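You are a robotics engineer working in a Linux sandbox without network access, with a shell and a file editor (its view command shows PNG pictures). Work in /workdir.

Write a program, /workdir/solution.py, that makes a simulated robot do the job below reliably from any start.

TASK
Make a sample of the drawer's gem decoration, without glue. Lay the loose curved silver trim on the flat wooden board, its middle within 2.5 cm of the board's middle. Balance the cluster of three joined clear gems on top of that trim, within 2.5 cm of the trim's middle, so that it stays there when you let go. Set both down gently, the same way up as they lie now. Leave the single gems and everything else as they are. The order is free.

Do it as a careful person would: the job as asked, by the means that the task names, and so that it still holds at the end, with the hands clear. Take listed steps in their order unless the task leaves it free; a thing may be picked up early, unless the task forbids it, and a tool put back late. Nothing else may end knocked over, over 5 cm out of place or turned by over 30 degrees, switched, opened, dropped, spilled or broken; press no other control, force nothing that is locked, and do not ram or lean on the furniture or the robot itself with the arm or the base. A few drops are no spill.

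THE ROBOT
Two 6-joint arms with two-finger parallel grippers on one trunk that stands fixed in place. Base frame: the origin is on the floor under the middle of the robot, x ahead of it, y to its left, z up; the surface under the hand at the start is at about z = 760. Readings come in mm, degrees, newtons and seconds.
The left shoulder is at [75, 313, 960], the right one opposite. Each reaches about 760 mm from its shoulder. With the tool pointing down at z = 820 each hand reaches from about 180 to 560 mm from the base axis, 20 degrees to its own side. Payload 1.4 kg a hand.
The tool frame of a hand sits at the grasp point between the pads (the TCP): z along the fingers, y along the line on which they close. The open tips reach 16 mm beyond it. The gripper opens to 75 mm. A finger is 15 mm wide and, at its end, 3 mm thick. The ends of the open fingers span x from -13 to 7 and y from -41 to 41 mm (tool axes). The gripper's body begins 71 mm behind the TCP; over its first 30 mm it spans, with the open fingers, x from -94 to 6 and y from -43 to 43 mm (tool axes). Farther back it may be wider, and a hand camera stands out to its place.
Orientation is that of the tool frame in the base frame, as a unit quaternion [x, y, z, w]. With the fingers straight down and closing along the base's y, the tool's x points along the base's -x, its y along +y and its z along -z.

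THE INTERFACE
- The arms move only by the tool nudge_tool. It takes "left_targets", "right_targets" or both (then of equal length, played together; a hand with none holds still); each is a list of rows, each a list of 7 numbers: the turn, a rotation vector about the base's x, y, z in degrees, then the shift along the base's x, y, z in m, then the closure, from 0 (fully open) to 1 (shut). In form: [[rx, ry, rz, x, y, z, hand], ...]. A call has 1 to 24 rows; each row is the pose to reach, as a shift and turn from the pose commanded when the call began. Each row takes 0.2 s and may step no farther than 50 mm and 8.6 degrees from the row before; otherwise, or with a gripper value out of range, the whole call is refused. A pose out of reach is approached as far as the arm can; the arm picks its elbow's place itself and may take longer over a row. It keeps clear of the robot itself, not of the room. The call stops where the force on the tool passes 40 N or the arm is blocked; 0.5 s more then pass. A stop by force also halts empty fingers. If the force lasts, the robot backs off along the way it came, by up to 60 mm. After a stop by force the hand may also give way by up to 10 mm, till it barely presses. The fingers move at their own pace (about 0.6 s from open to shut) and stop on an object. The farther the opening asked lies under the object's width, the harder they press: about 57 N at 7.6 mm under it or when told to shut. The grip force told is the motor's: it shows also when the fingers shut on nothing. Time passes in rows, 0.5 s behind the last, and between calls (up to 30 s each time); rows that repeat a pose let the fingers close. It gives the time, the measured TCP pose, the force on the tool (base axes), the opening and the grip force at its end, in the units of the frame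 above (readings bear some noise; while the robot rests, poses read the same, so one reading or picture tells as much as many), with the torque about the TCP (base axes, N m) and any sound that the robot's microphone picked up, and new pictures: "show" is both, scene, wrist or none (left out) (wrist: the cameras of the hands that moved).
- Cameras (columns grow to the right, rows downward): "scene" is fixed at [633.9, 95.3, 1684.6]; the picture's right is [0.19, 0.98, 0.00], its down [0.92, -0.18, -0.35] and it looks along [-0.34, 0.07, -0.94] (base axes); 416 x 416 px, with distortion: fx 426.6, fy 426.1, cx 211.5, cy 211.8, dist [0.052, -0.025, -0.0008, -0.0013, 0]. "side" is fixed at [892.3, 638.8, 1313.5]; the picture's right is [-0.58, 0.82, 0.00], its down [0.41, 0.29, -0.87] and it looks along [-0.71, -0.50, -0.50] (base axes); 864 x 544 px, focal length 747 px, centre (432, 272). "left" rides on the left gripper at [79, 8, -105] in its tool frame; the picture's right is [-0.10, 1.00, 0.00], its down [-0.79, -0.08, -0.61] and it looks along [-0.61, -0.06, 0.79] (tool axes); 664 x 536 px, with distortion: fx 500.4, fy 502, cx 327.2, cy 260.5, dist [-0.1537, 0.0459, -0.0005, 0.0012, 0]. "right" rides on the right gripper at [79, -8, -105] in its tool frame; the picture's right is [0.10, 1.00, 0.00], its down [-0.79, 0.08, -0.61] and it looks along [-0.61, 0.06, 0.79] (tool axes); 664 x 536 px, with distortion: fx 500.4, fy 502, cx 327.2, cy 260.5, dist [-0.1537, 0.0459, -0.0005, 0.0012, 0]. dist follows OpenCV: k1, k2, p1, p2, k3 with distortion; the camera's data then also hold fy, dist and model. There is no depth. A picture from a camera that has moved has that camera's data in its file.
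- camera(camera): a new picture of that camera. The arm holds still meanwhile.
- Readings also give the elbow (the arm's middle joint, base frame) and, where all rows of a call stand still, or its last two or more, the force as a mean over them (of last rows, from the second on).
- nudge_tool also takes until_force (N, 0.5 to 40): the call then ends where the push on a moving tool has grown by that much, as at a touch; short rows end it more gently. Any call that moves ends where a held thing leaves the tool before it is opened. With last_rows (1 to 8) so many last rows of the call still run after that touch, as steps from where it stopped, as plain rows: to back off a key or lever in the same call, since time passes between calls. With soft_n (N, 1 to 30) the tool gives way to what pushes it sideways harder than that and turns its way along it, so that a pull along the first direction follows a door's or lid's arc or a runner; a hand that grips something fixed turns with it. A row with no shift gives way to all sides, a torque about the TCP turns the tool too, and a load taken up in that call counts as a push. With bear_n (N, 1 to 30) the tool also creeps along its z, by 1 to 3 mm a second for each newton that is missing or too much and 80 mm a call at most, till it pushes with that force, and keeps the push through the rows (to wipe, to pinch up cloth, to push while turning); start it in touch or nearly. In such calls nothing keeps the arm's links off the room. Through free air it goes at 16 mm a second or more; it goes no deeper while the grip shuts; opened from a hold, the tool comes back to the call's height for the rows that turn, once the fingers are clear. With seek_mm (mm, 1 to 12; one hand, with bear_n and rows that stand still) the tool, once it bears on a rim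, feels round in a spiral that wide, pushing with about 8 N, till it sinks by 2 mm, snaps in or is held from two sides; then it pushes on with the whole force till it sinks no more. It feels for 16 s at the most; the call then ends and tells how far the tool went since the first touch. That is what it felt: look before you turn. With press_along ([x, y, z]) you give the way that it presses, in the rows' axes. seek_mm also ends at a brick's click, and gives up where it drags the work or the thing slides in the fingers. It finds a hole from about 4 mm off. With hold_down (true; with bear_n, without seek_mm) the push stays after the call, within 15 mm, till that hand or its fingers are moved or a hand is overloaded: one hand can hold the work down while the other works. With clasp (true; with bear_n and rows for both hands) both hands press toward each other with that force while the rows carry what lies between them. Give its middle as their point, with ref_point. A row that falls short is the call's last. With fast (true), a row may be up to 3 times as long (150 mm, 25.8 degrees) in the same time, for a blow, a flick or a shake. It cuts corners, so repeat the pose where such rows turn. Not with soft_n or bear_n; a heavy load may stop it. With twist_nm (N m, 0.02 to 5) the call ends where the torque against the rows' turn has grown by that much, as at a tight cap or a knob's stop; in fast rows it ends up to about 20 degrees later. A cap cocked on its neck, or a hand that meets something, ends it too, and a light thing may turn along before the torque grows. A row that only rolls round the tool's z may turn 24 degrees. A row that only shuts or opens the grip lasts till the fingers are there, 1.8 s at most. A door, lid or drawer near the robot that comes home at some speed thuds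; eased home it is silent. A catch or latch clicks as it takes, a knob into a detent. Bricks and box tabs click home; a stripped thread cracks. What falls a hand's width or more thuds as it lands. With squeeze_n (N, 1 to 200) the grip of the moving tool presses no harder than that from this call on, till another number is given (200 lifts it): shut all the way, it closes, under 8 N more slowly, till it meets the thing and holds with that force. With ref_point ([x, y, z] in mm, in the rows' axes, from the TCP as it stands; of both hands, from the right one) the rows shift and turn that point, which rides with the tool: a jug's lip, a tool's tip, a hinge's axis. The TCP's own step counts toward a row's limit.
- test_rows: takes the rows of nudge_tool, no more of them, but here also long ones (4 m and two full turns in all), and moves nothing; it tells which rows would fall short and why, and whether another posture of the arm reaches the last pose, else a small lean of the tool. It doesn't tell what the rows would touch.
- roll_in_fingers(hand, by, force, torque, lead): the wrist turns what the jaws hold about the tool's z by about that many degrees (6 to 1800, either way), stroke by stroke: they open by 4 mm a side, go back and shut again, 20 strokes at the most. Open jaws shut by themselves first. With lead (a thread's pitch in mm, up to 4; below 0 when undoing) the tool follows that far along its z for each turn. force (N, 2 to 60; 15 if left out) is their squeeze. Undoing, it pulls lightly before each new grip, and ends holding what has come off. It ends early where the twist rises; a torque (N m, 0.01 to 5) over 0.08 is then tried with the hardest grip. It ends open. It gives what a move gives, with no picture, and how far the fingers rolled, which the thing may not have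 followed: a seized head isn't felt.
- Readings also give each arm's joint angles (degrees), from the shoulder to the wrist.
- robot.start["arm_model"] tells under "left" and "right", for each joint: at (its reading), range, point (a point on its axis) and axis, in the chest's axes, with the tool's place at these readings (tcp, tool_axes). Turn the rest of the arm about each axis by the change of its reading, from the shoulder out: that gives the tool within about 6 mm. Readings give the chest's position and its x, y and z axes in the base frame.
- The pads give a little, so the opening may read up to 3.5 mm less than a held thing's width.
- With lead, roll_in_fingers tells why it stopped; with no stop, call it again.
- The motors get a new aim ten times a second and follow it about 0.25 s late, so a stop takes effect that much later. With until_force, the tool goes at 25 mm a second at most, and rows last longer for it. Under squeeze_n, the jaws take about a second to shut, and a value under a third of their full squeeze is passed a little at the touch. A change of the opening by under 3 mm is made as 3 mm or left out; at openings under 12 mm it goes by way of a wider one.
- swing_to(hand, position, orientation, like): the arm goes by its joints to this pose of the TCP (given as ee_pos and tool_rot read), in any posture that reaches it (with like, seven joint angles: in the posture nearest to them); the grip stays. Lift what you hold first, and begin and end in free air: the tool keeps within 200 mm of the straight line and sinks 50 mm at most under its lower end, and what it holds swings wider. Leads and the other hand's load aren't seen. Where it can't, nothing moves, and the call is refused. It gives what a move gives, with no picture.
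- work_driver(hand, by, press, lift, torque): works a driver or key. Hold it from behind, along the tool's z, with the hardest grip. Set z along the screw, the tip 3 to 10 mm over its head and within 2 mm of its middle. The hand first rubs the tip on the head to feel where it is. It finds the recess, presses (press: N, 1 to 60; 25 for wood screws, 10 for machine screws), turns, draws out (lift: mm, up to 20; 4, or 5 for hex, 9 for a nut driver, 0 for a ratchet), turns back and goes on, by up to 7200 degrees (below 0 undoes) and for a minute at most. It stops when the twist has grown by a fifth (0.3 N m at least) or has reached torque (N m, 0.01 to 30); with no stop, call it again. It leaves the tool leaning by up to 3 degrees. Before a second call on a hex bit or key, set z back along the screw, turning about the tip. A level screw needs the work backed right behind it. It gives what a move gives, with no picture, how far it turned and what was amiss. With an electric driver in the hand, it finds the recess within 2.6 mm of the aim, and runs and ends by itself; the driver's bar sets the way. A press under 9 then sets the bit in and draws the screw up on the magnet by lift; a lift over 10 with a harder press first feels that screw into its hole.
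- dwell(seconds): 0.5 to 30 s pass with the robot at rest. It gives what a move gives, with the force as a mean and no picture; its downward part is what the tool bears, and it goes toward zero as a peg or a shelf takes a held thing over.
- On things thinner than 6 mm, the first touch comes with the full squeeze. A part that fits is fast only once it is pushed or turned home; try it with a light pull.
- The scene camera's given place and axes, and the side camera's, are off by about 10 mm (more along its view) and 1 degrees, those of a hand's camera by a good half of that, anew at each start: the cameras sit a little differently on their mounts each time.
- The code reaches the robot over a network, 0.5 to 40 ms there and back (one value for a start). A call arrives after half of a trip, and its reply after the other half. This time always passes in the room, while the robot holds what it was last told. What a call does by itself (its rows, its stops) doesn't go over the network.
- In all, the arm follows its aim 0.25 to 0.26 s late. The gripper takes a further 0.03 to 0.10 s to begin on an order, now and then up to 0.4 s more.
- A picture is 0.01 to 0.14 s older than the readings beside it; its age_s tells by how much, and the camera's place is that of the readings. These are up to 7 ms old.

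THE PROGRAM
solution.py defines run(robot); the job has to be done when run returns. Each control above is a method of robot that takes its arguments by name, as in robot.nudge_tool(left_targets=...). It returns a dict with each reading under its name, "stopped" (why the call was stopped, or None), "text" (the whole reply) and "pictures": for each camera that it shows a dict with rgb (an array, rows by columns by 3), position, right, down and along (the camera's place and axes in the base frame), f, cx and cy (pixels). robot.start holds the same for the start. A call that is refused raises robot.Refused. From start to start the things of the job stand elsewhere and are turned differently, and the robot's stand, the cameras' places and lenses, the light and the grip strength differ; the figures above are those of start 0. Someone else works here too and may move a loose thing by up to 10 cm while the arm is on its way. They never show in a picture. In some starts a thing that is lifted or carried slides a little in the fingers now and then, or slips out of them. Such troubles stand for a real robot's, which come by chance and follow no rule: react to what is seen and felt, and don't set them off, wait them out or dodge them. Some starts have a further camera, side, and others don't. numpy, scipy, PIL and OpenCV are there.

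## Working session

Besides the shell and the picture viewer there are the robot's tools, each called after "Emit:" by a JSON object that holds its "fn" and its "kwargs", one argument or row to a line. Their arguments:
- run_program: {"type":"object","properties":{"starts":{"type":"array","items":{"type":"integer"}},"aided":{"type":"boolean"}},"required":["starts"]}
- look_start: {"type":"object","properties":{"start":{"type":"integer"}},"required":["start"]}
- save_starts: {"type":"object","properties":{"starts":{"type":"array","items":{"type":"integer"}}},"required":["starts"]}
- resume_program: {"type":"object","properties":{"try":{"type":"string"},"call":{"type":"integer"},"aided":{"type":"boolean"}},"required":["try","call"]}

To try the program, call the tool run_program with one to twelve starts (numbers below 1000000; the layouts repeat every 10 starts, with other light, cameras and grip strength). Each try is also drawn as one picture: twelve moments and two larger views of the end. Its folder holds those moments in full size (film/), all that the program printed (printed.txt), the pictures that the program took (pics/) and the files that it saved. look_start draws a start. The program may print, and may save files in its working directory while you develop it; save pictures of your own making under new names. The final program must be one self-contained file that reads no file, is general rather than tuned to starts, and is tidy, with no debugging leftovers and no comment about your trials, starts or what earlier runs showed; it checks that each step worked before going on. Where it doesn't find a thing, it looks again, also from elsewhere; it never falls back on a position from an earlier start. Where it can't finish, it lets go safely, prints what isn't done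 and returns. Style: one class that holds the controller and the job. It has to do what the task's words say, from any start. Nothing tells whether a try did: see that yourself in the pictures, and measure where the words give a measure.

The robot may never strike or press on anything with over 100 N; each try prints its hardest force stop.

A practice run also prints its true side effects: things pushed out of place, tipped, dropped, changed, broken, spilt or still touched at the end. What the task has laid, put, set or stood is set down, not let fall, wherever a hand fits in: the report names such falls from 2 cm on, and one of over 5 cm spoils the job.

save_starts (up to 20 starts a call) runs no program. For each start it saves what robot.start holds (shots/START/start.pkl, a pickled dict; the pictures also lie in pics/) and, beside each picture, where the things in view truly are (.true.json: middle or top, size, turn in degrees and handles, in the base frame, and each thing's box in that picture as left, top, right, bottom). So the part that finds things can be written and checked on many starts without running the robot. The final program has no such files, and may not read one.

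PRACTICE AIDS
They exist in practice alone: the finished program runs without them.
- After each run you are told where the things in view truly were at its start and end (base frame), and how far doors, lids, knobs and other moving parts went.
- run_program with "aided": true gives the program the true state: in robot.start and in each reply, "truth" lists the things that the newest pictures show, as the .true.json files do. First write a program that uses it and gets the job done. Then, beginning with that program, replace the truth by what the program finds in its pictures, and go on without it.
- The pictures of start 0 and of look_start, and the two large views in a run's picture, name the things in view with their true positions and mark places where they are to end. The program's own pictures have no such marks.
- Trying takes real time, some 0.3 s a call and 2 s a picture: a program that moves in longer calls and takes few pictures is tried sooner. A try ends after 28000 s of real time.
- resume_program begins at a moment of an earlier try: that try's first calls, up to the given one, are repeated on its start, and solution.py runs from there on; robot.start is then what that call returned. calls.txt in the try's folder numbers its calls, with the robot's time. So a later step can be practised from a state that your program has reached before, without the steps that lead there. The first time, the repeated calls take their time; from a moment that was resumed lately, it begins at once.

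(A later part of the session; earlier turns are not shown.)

View /workdir/m_right.png

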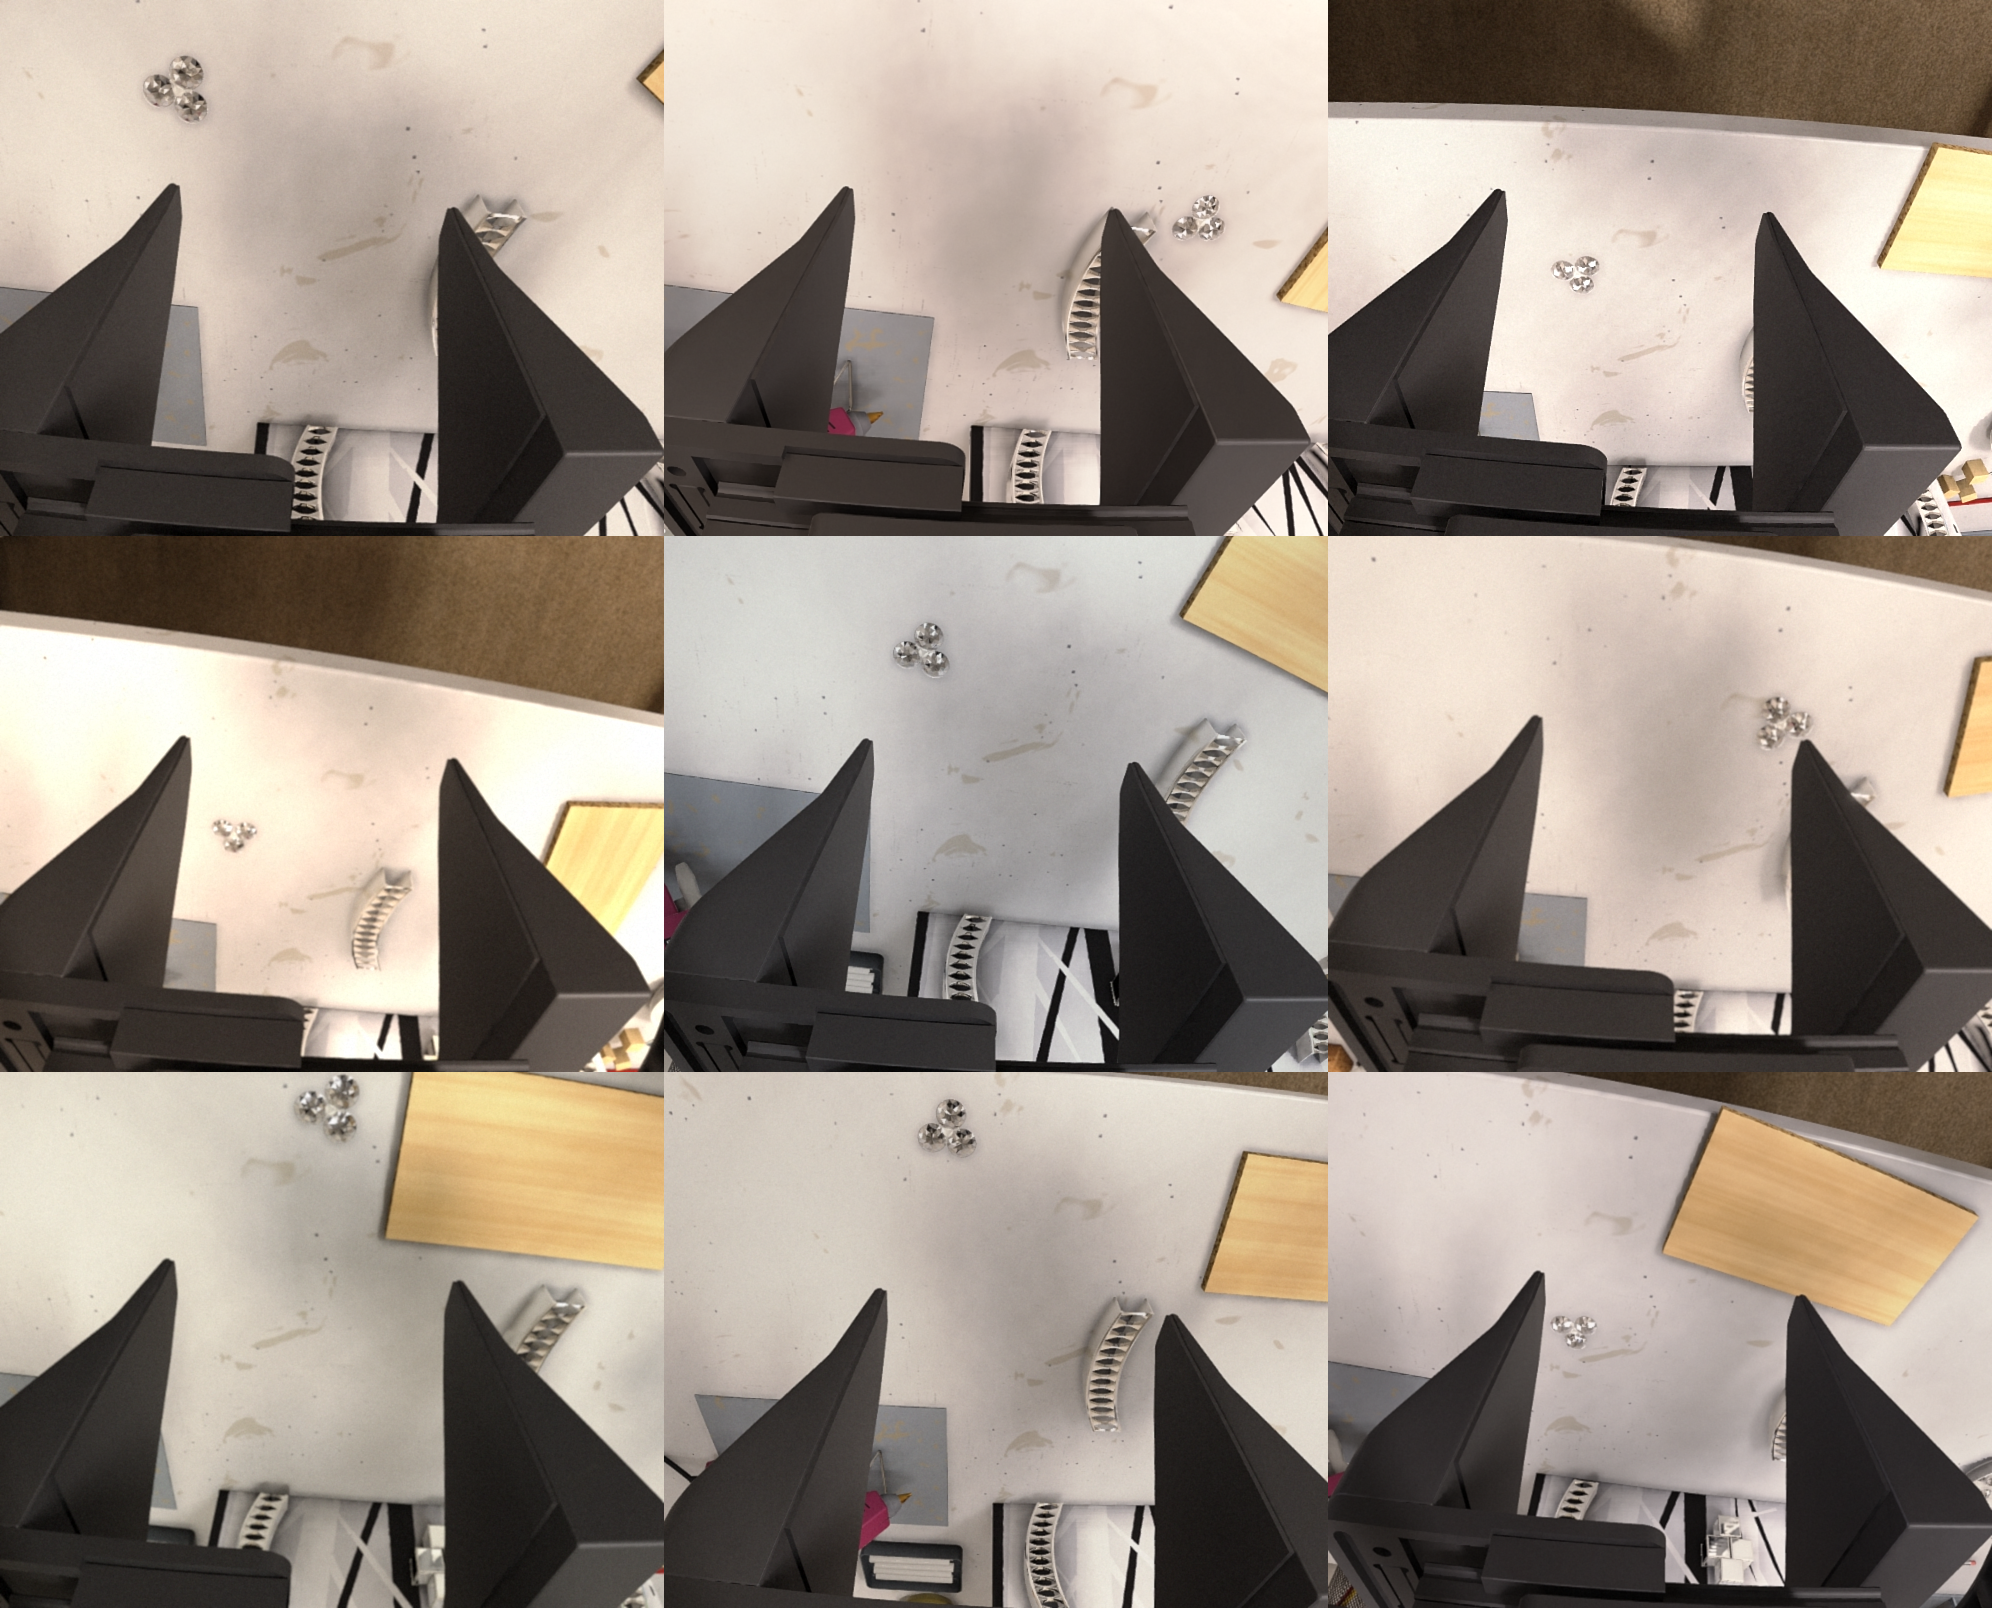

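```bash
cd /workdir; cat > zoom.py <<'E'
import json,pickle,sys
import numpy as np
from PIL import Image
name=sys.argv[1]; cams=sys.argv[2].split(','); out=sys.argv[3]
tiles=[]
for s in range(20):
    st=pickle.load(open(f'shots/{s}/start.pkl','rb'))
    for c in cams:
        for t in json.load(open(f'shots/{s}/pics/000_{c}.true.json'))['things']:
            if t['name']==name and 'box' in t:
                l,tp,r,b=t['box']; cx,cy=(l+r)//2,(tp+b)//2; h=max(r-l,b-tp)//2+10
                tiles.append((h,Image.fromarray(st['pictures'][c]['rgb']).crop((cx-h,cy-h,cx+h,cy+h)).resize((480,480),Image.LANCZOS)))
tiles.sort(key=lambda t:-t[0])
W=Image.new('RGB',(480*4,480*3))
for i,(h,t) in enumerate(tiles[:12]): W.paste(t,((i%4)*480,(i//4)*480))
W.save(out)
E
python3 zoom.py "silver trim" side,left,right z_trim.png; python3 zoom.py "gem cluster" side,left,right z_cl.png;  python3 zoom.py "silver trim" side z_trim_side.png
```

```text
(no output)
```

View /workdir/z_trim.png

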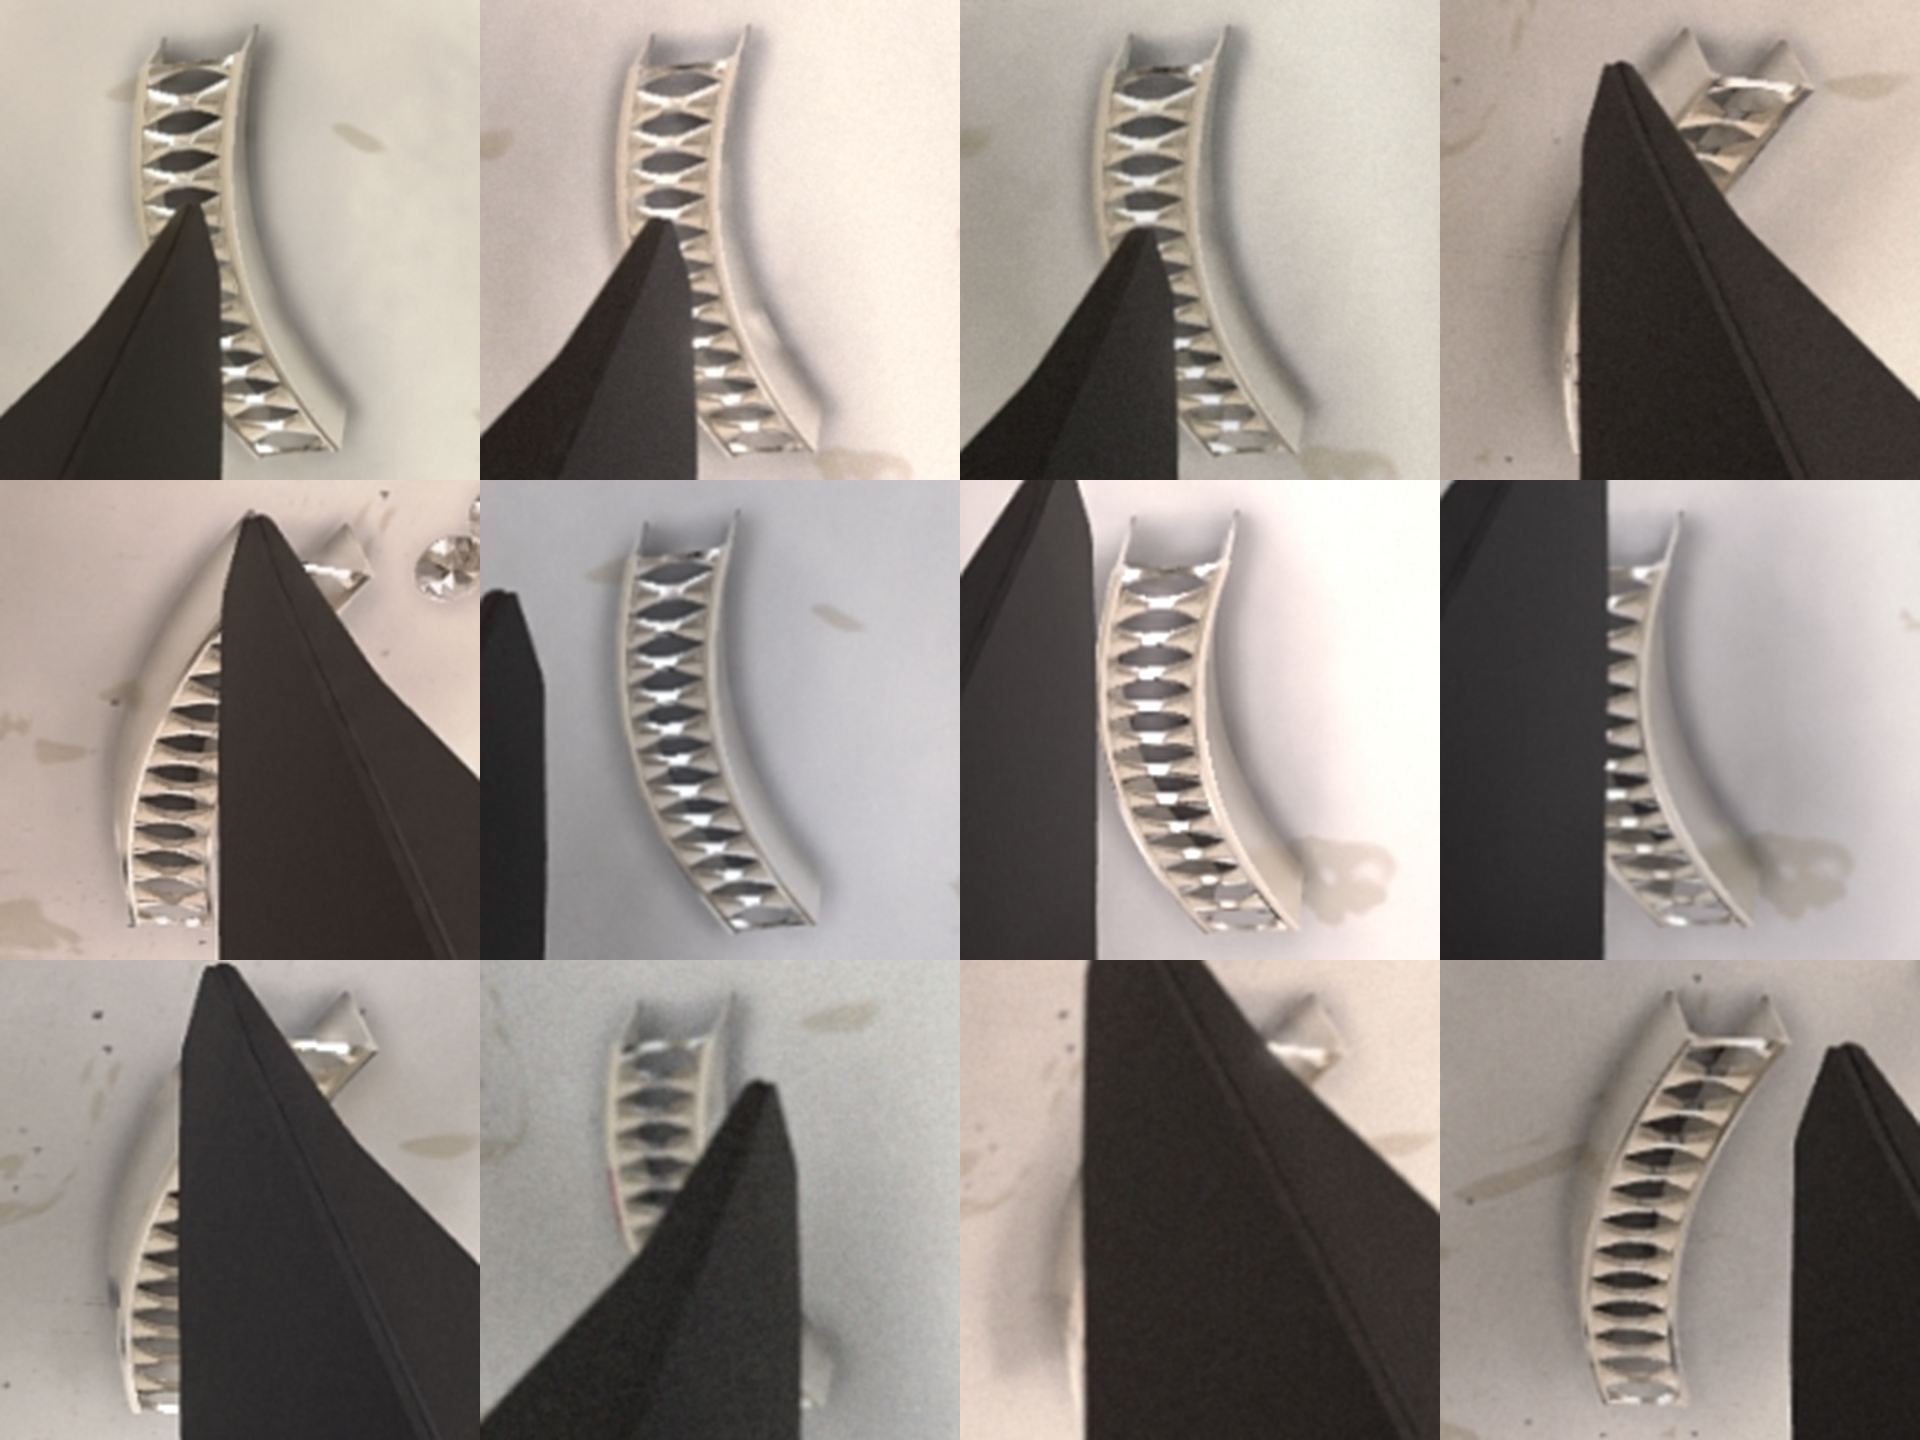

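View /workdir/z_cl.png

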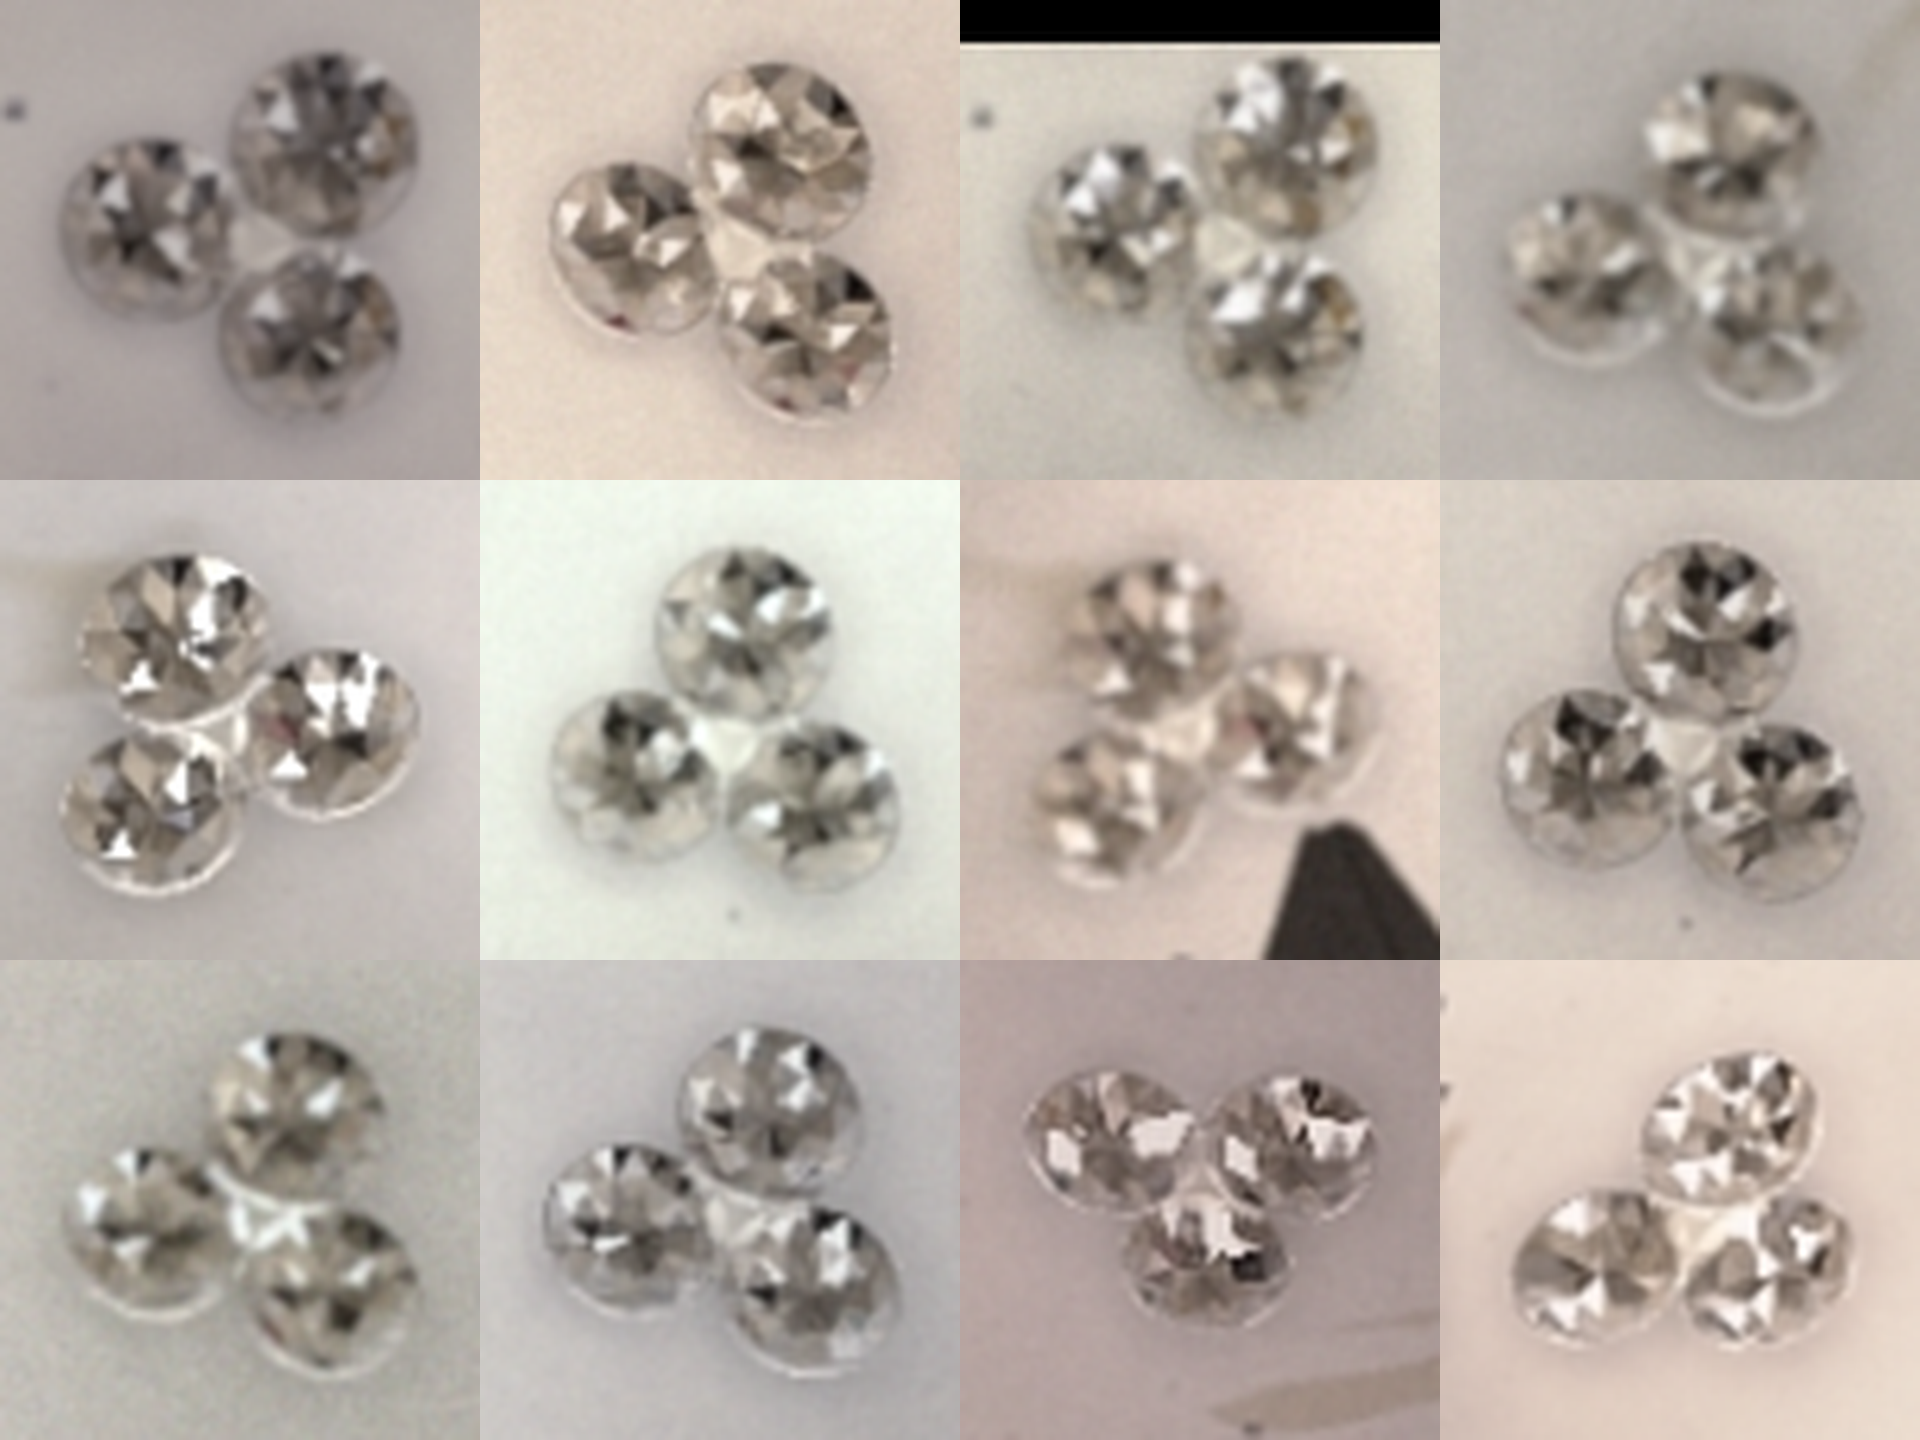

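```bash
cd /workdir; mkdir -p dev; cat > dev/kin.py <<'E'
import numpy as np, pickle
from scipy.spatial.transform import Rotation as Rot
def rv(v): return Rot.from_rotvec(v).as_matrix()
class Arm:
    def __init__(s,start,side):
        m=start['arm_model'][side]; keep=[0,1,3,4,5,6]
        C=np.array(start['chest axes']).T; c=np.array(start['chest position'])
        s.keep=keep
        s.at=np.array(m['at'])[keep]; s.rng=np.array(m['range'])[keep]
        s.pt=np.array(m['point'])[keep]@C.T+c
        s.ax=np.array(m['axis'])[keep]@C.T; s.ax/=np.linalg.norm(s.ax,axis=1)[:,None]
        s.tcp=C@np.array(m['tcp'])+c
        s.R0=Rot.from_matrix(C@np.array(m['tool_axes']).T).as_matrix()
    def fk(s,q,full=False):
        R=np.eye(3);t=np.zeros(3);P=[];A=[]
        for i in range(6):
            P.append(R@s.pt[i]+t);A.append(R@s.ax[i])
            Ri=rv(s.ax[i]*np.radians(q[i]-s.at[i]))
            t=t+R@(s.pt[i]-Ri@s.pt[i]);R=R@Ri
        p=R@s.tcp+t;Rt=R@s.R0
        return (p,Rt,np.array(P),np.array(A)) if full else (p,Rt)
    def ik(s,p,R,q0=None,margin=0):
        q=np.array(s.at if q0 is None else q0,float)
        for it in range(60):
            pp,RR,P,A=s.fk(q,True)
            e=np.r_[p-pp,200*Rot.from_matrix(R@RR.T).as_rotvec()]
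            if np.abs(e).max()<0.05: break
            J=np.vstack([np.cross(A,pp-P).T,200*A.T])
            d=np.degrees(np.linalg.solve(J.T@J+25*np.eye(6),J.T@e))
            d*=min(1,20/np.abs(d).max())
            q=np.clip(q+d,s.rng[:,0]+margin,s.rng[:,1]-margin)
        return q,np.linalg.norm(e)
def toolR(yaw,lean):
    # heading yaw, fingers lean outward (along heading) by lean
    return rv(np.radians([0,0,yaw]))@rv(np.radians([0,-lean,0]))@np.diag([-1.,1,-1])
if __name__=='__main__':
    np.set_printoptions(precision=1,suppress=True,linewidth=150)
    st=pickle.load(open('shots/0/start.pkl','rb'))
    L=Arm(st,'left');Rr=Arm(st,'right')
    for s in range(1,6):
        s2=pickle.load(open(f'shots/{s}/start.pkl','rb'))
        for a,side in((L,'left'),(Rr,'right')):
            p,R=a.fk(np.array(s2[side+'_joint angles'])[a.keep])
            print(p-s2[side+'_ee_pos'],np.degrees(Rot.from_matrix(R@Rot.from_quat(s2[side+'_tool_rot']).as_matrix().T).as_rotvec()))
    for name,pos in dict(t0=(518,146),t1=(454,16),t2=(503,-60),t3=(539,98),t4=(564,30),t6=(520,-49),t8=(497,-34)).items():
        for a,side in((L,'left'),(Rr,'right')):
            for lean in range(0,50,5):
                q,e=a.ik(np.array([*pos,780.]),toolR(0,lean))
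                if e<1: print(name,side,lean,q);break
            else: print(name,side,'none')
    for name,pos in dict(c1=(340,-181),c3=(447,-76),c4=(487,-112),c8=(308,-173),c9=(471,-95)).items():
        out=[]
        for yaw in range(-180,90,20):
            for lean in sorted(range(-40,45,5),key=abs):
                q,e=L.ik(np.array([*pos,778.]),toolR(yaw,lean))
                if e<1: out.append((yaw,lean));break
        print(name,out)
E
python3 dev/kin.py
```

```text
[ 0.2 -0.3 -0.1] [-0.1 -0.  -0. ]
[-0.3  0.1  0.2] [ 0.  0. -0.]
[-0.1  0.1  0.4] [ 0. -0.  0.]
[-0.2 -0.2 -0.1] [ 0.   0.1 -0. ]
[-0.3  0.1 -0.2] [0.  0.  0.1]
[-0.  -0.1 -0.1] [-0.   0.1 -0. ]
[-0.5  0.1 -0.1] [-0.   0.1 -0. ]
[-0.3  0.   0.5] [ 0.2 -0.1 -0. ]
[-0.  -0.2 -0.2] [-0.   0.1 -0.1]
[ 0.2 -0.1 -0.2] [-0.1 -0.  -0.1]
t0 left 0 [17.  73.5 33.5 72.9 90.  17. ]
t0 right none
t1 left 0 [32.9 71.7 37.2 71.1 90.  33. ]
t1 right 5 [36.7 72.3 35.3 68.4 93.  36.6]
t2 left 25 [ 41.1  72.3  36.2  52.1 106.1  38.3]
t2 right 5 [26.9 72.9 34.2 68.5 92.3 26.8]
t3 left 10 [22.2 71.1 37.4 62.2 93.8 22. ]
t3 right 40 [ 44.4  78.4  28.6  42.1 116.7  36.9]
t4 left 25 [ 29.7  69.6  42.   46.4 102.1  27.3]
t4 right 30 [ 35.7  84.1  13.8  56.9 107.   31.9]
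t6 left 25 [ 39.1  75.8  29.2  55.  105.4  36.4]
t6 right 10 [27.9 73.7 32.3 65.2 94.7 27.5]
t8 left 20 [ 38.4  69.3  41.5  53.3 102.3  36.7]
t8 right 5 [29.7 79.3 21.1 75.1 92.5 29.6]
c1 [(-180, -35), (-120, 25), (-100, 20), (-80, 20), (-60, 20), (-40, 20), (-20, 20), (0, 25), (60, -5)]
c3 [(-160, 0), (-120, 20), (-100, 15), (-80, 15), (-60, 15), (-40, 15), (-20, 15), (0, 15), (20, 15), (60, 0), (80, -10)]
c4 [(-160, -35), (-100, 40), (-80, 30), (-60, 25), (-40, 25), (-20, 30), (0, 30), (80, -20)]
c8 [(-180, -35), (-160, 0), (-140, 15), (-120, 15), (-100, 15), (-80, 15), (-60, 15), (-40, 15), (-20, 15), (0, 15), (20, 15), (40, 0), (60, 0)]
c9 [(-160, -15), (-100, 30), (-80, 25), (-60, 20), (-40, 20), (-20, 20), (0, 25), (20, 35), (80, -10)]
```

```bash
cd /workdir; python3 -c "
import pickle,numpy as np
from PIL import Image
W=Image.new('RGB',(864*2,544*3))
for k,s in enumerate([1,2,3,4,6,7]):
    W.paste(Image.fromarray(pickle.load(open(f'shots/{s}/start.pkl','rb'))['pictures']['side']['rgb']),((k%2)*864,(k//2)*544))
W.save('m_side.png')
"
```

```text
(no output)
```

View /workdir/m_side.png

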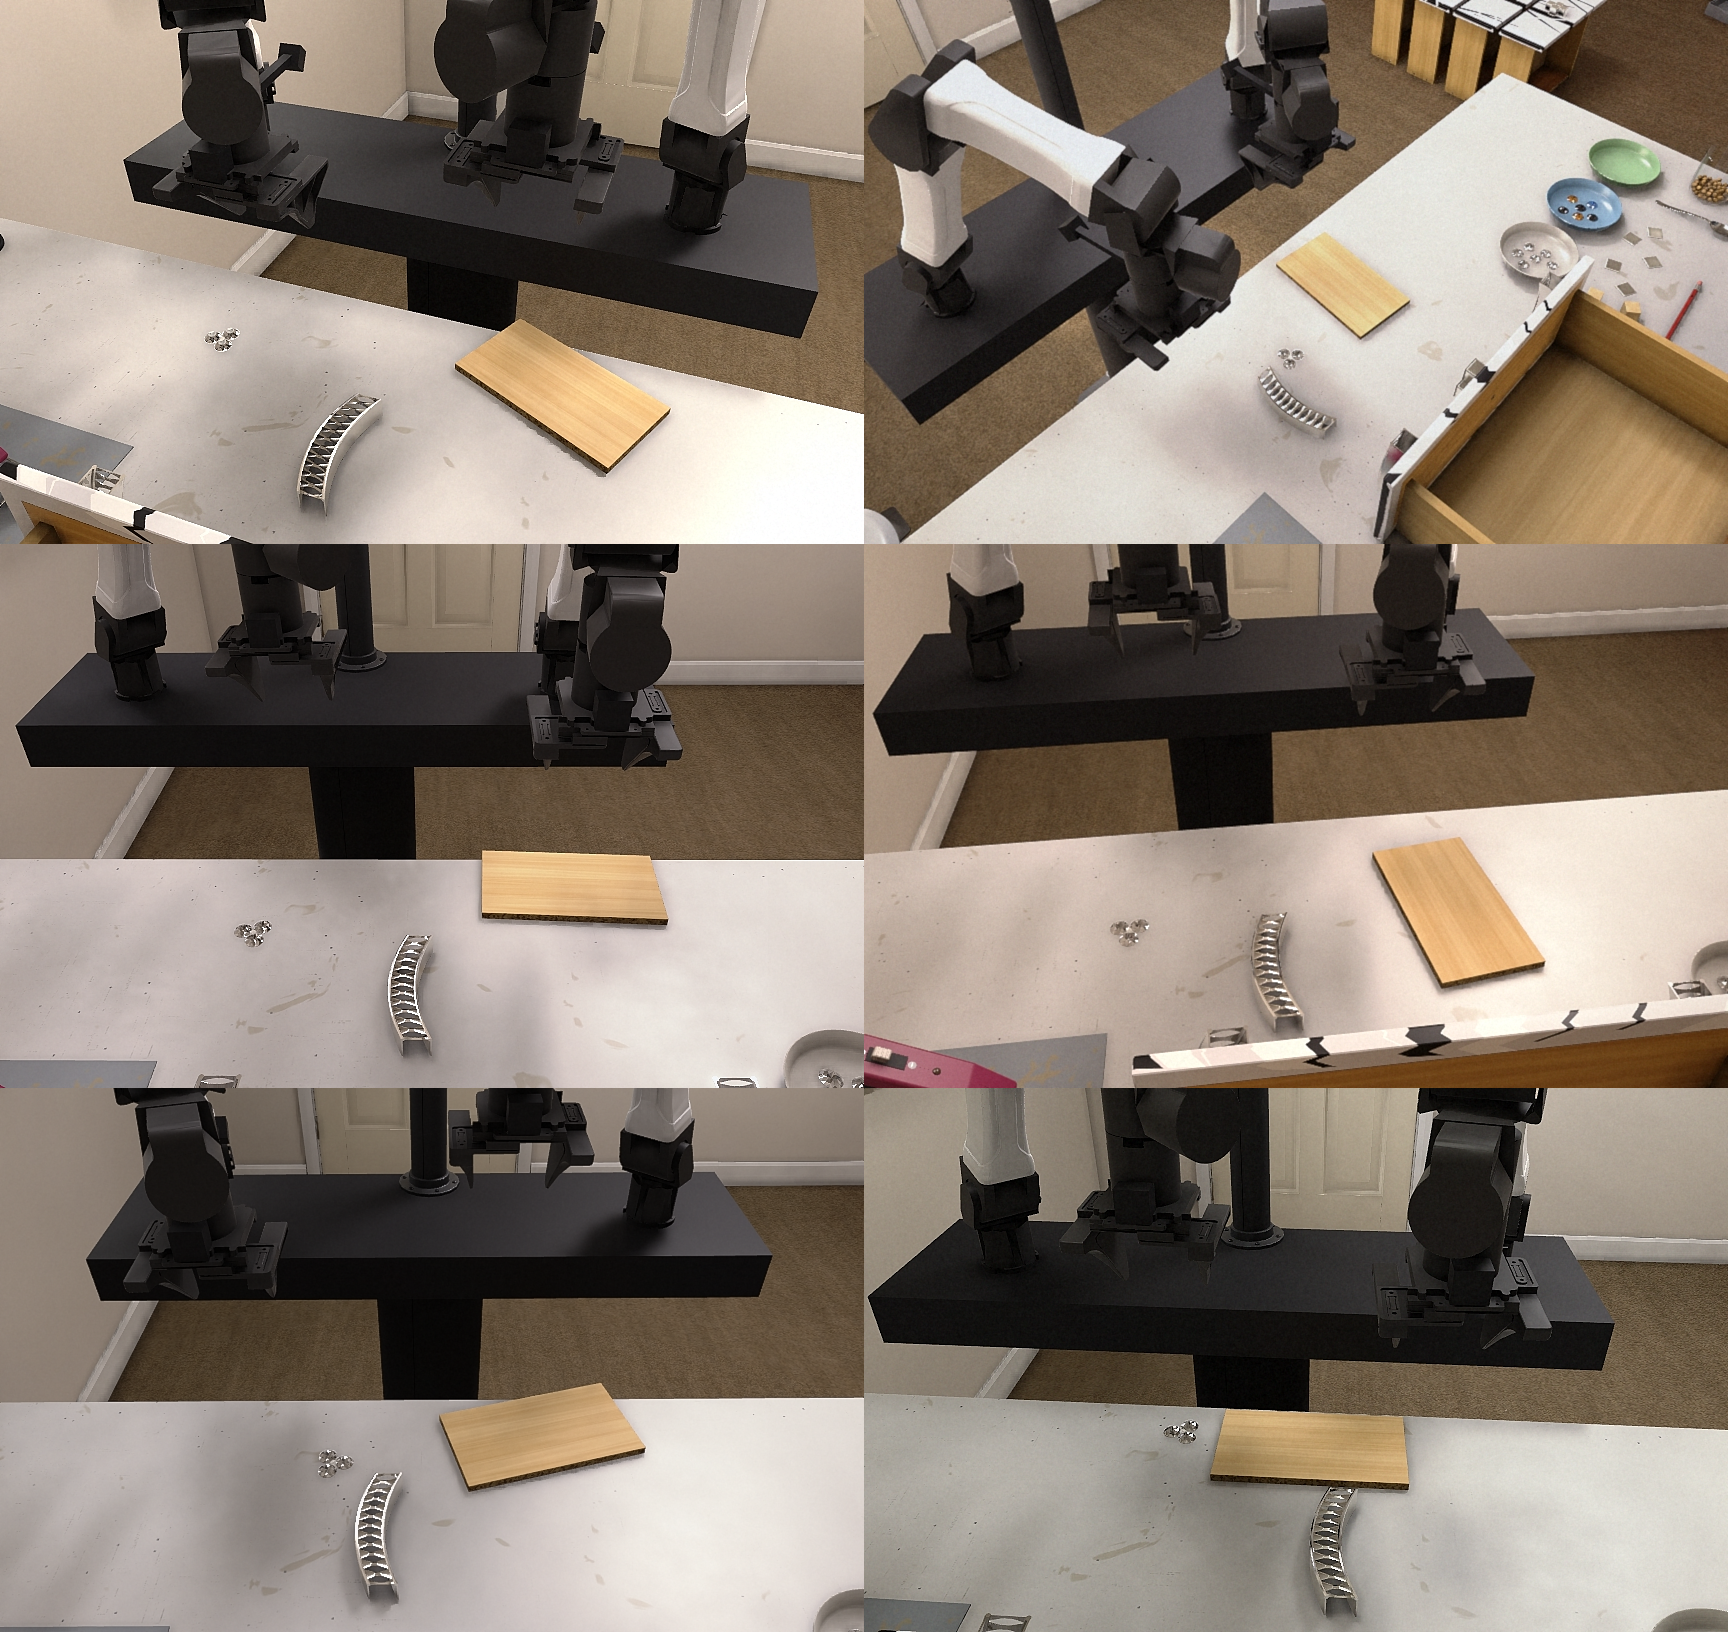

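```bash
cd /workdir; sed -n '1,/^if __name__/p' dev/kin.py | head -n -1 > dev/base.py; cat >> dev/base.py <<'E'
import cv2
def project(pic,P):
    M=np.array([pic['right'],pic['down'],pic['along']])
    X=(np.atleast_2d(P)-pic['position'])@M.T
    K=np.array([[pic['f'],0,pic['cx']],[0,pic.get('fy',pic['f']),pic['cy']],[0,0,1]])
    return cv2.projectPoints(X,np.zeros(3),np.zeros(3),K,np.array(pic.get('dist',np.zeros(5)),float))[0][:,0]
class Ctl:
    def __init__(s,robot):
        s.r=robot; s.last=robot.start; s.log=[]
        s.arm={k:Arm(robot.start,k) for k in('left','right')}
        s.cmd={k:s.pose(k) for k in s.arm}; s.grip={k:0. for k in s.arm}
    def pose(s,k): return np.array(s.last[k+'_ee_pos']),Rot.from_quat(s.last[k+'_tool_rot']).as_matrix()
    def q(s,k): return np.array(s.last[k+'_joint angles'])[[0,1,3,4,5,6]]
    def move(s,k,p,R,grip=None,step=40,hold=1,**kw):
        if grip is not None: s.grip[k]=grip
        p=np.array(p,float)
        p0,R0=s.cmd[k]; d=p-p0; w=np.degrees(Rot.from_matrix(R@R0.T).as_rotvec())
        n=int(max(1,np.ceil(np.linalg.norm(d)/step),np.ceil(np.linalg.norm(w)/8)))
        rows=[[*(w*min(i,n)/n),*(d*min(i,n)/n/1000),s.grip[k]] for i in range(1,n+1+hold)]
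        s.last=s.r.nudge_tool(**{k+'_targets':[[float(x) for x in r] for r in rows]},**kw)
        s.cmd[k]=(p,R)
        pm,Rm=s.pose(k)
        print(k,'cmd',p.round(1),'err',(pm-p).round(1),np.degrees(Rot.from_matrix(Rm@R.T).as_rotvec()).round(1),'F',s.last[k+'_ft_force'],'w',s.last[k+'_width'],s.last['stopped'])
        s.log.append(dict(s.last,side=k,cmd=(p,R)))
        return s.last
E
cp dev/base.py solution.py; cat >> solution.py <<'E'
def run(robot):
    c=Ctl(robot)
    print(robot.start['truth'])
    T={t['name']:t for t in (robot.start['truth']['things'] if isinstance(robot.start['truth'],dict) else robot.start['truth'])}
    b=T['trial board']; a=np.radians(b['yaw']); u=np.array([np.cos(a),np.sin(a),0]); v=np.array([-u[1],u[0],0])
    cor=np.array([np.array([*b['centre'][:2],769])+i*100*u+j*55*v for i in(-1,1) for j in(-1,1)])
    rng=np.random.default_rng(1)
    for k,other in(('left','right'),('right','left')):
        sg=1 if k=='left' else -1
        c.move(other,[250,-sg*330,980],toolR(0,0))
        pic=robot.start['pictures'][k]; p0,R0=np.array(robot.start[k+'_ee_pos']),Rot.from_quat(robot.start[k+'_tool_rot']).as_matrix()
        n=0
        for tries in range(20000):
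            p=np.array([rng.uniform(220,520),rng.uniform(-200,400),rng.uniform(830,1000)])
            R=toolR(rng.uniform(-110,110),rng.uniform(-25,25))
            cam=dict(pic,position=p+R@R0.T@(pic['position']-p0),**{x:R@R0.T@pic[x] for x in('right','down','along')})
            if ((cor-cam['position'])@cam['along']).min()<50: continue
            uv=project(cam,cor)
            ok=(uv[:,0]>30)&(uv[:,0]<634)&(uv[:,1]>30)&((uv[:,1]<190)|((uv[:,0]>230)&(uv[:,0]<440)&(uv[:,1]<400)))
            if ok.sum()<4: continue
            q,e=c.arm[k].ik(p,R,margin=4)
            if e>1 or q[2]<25: continue
            r=c.move(k,p,R,show='wrist',hold=2)
            if n==0: print(r['text'])
            n+=1
            if n>=(24 if k=='left' else 10): break
        c.move(k,[300,sg*200,980],toolR(0,0))
    pickle.dump((robot.start,c.log),open('log.pkl','wb'))
E
```

```text
(no output)
```

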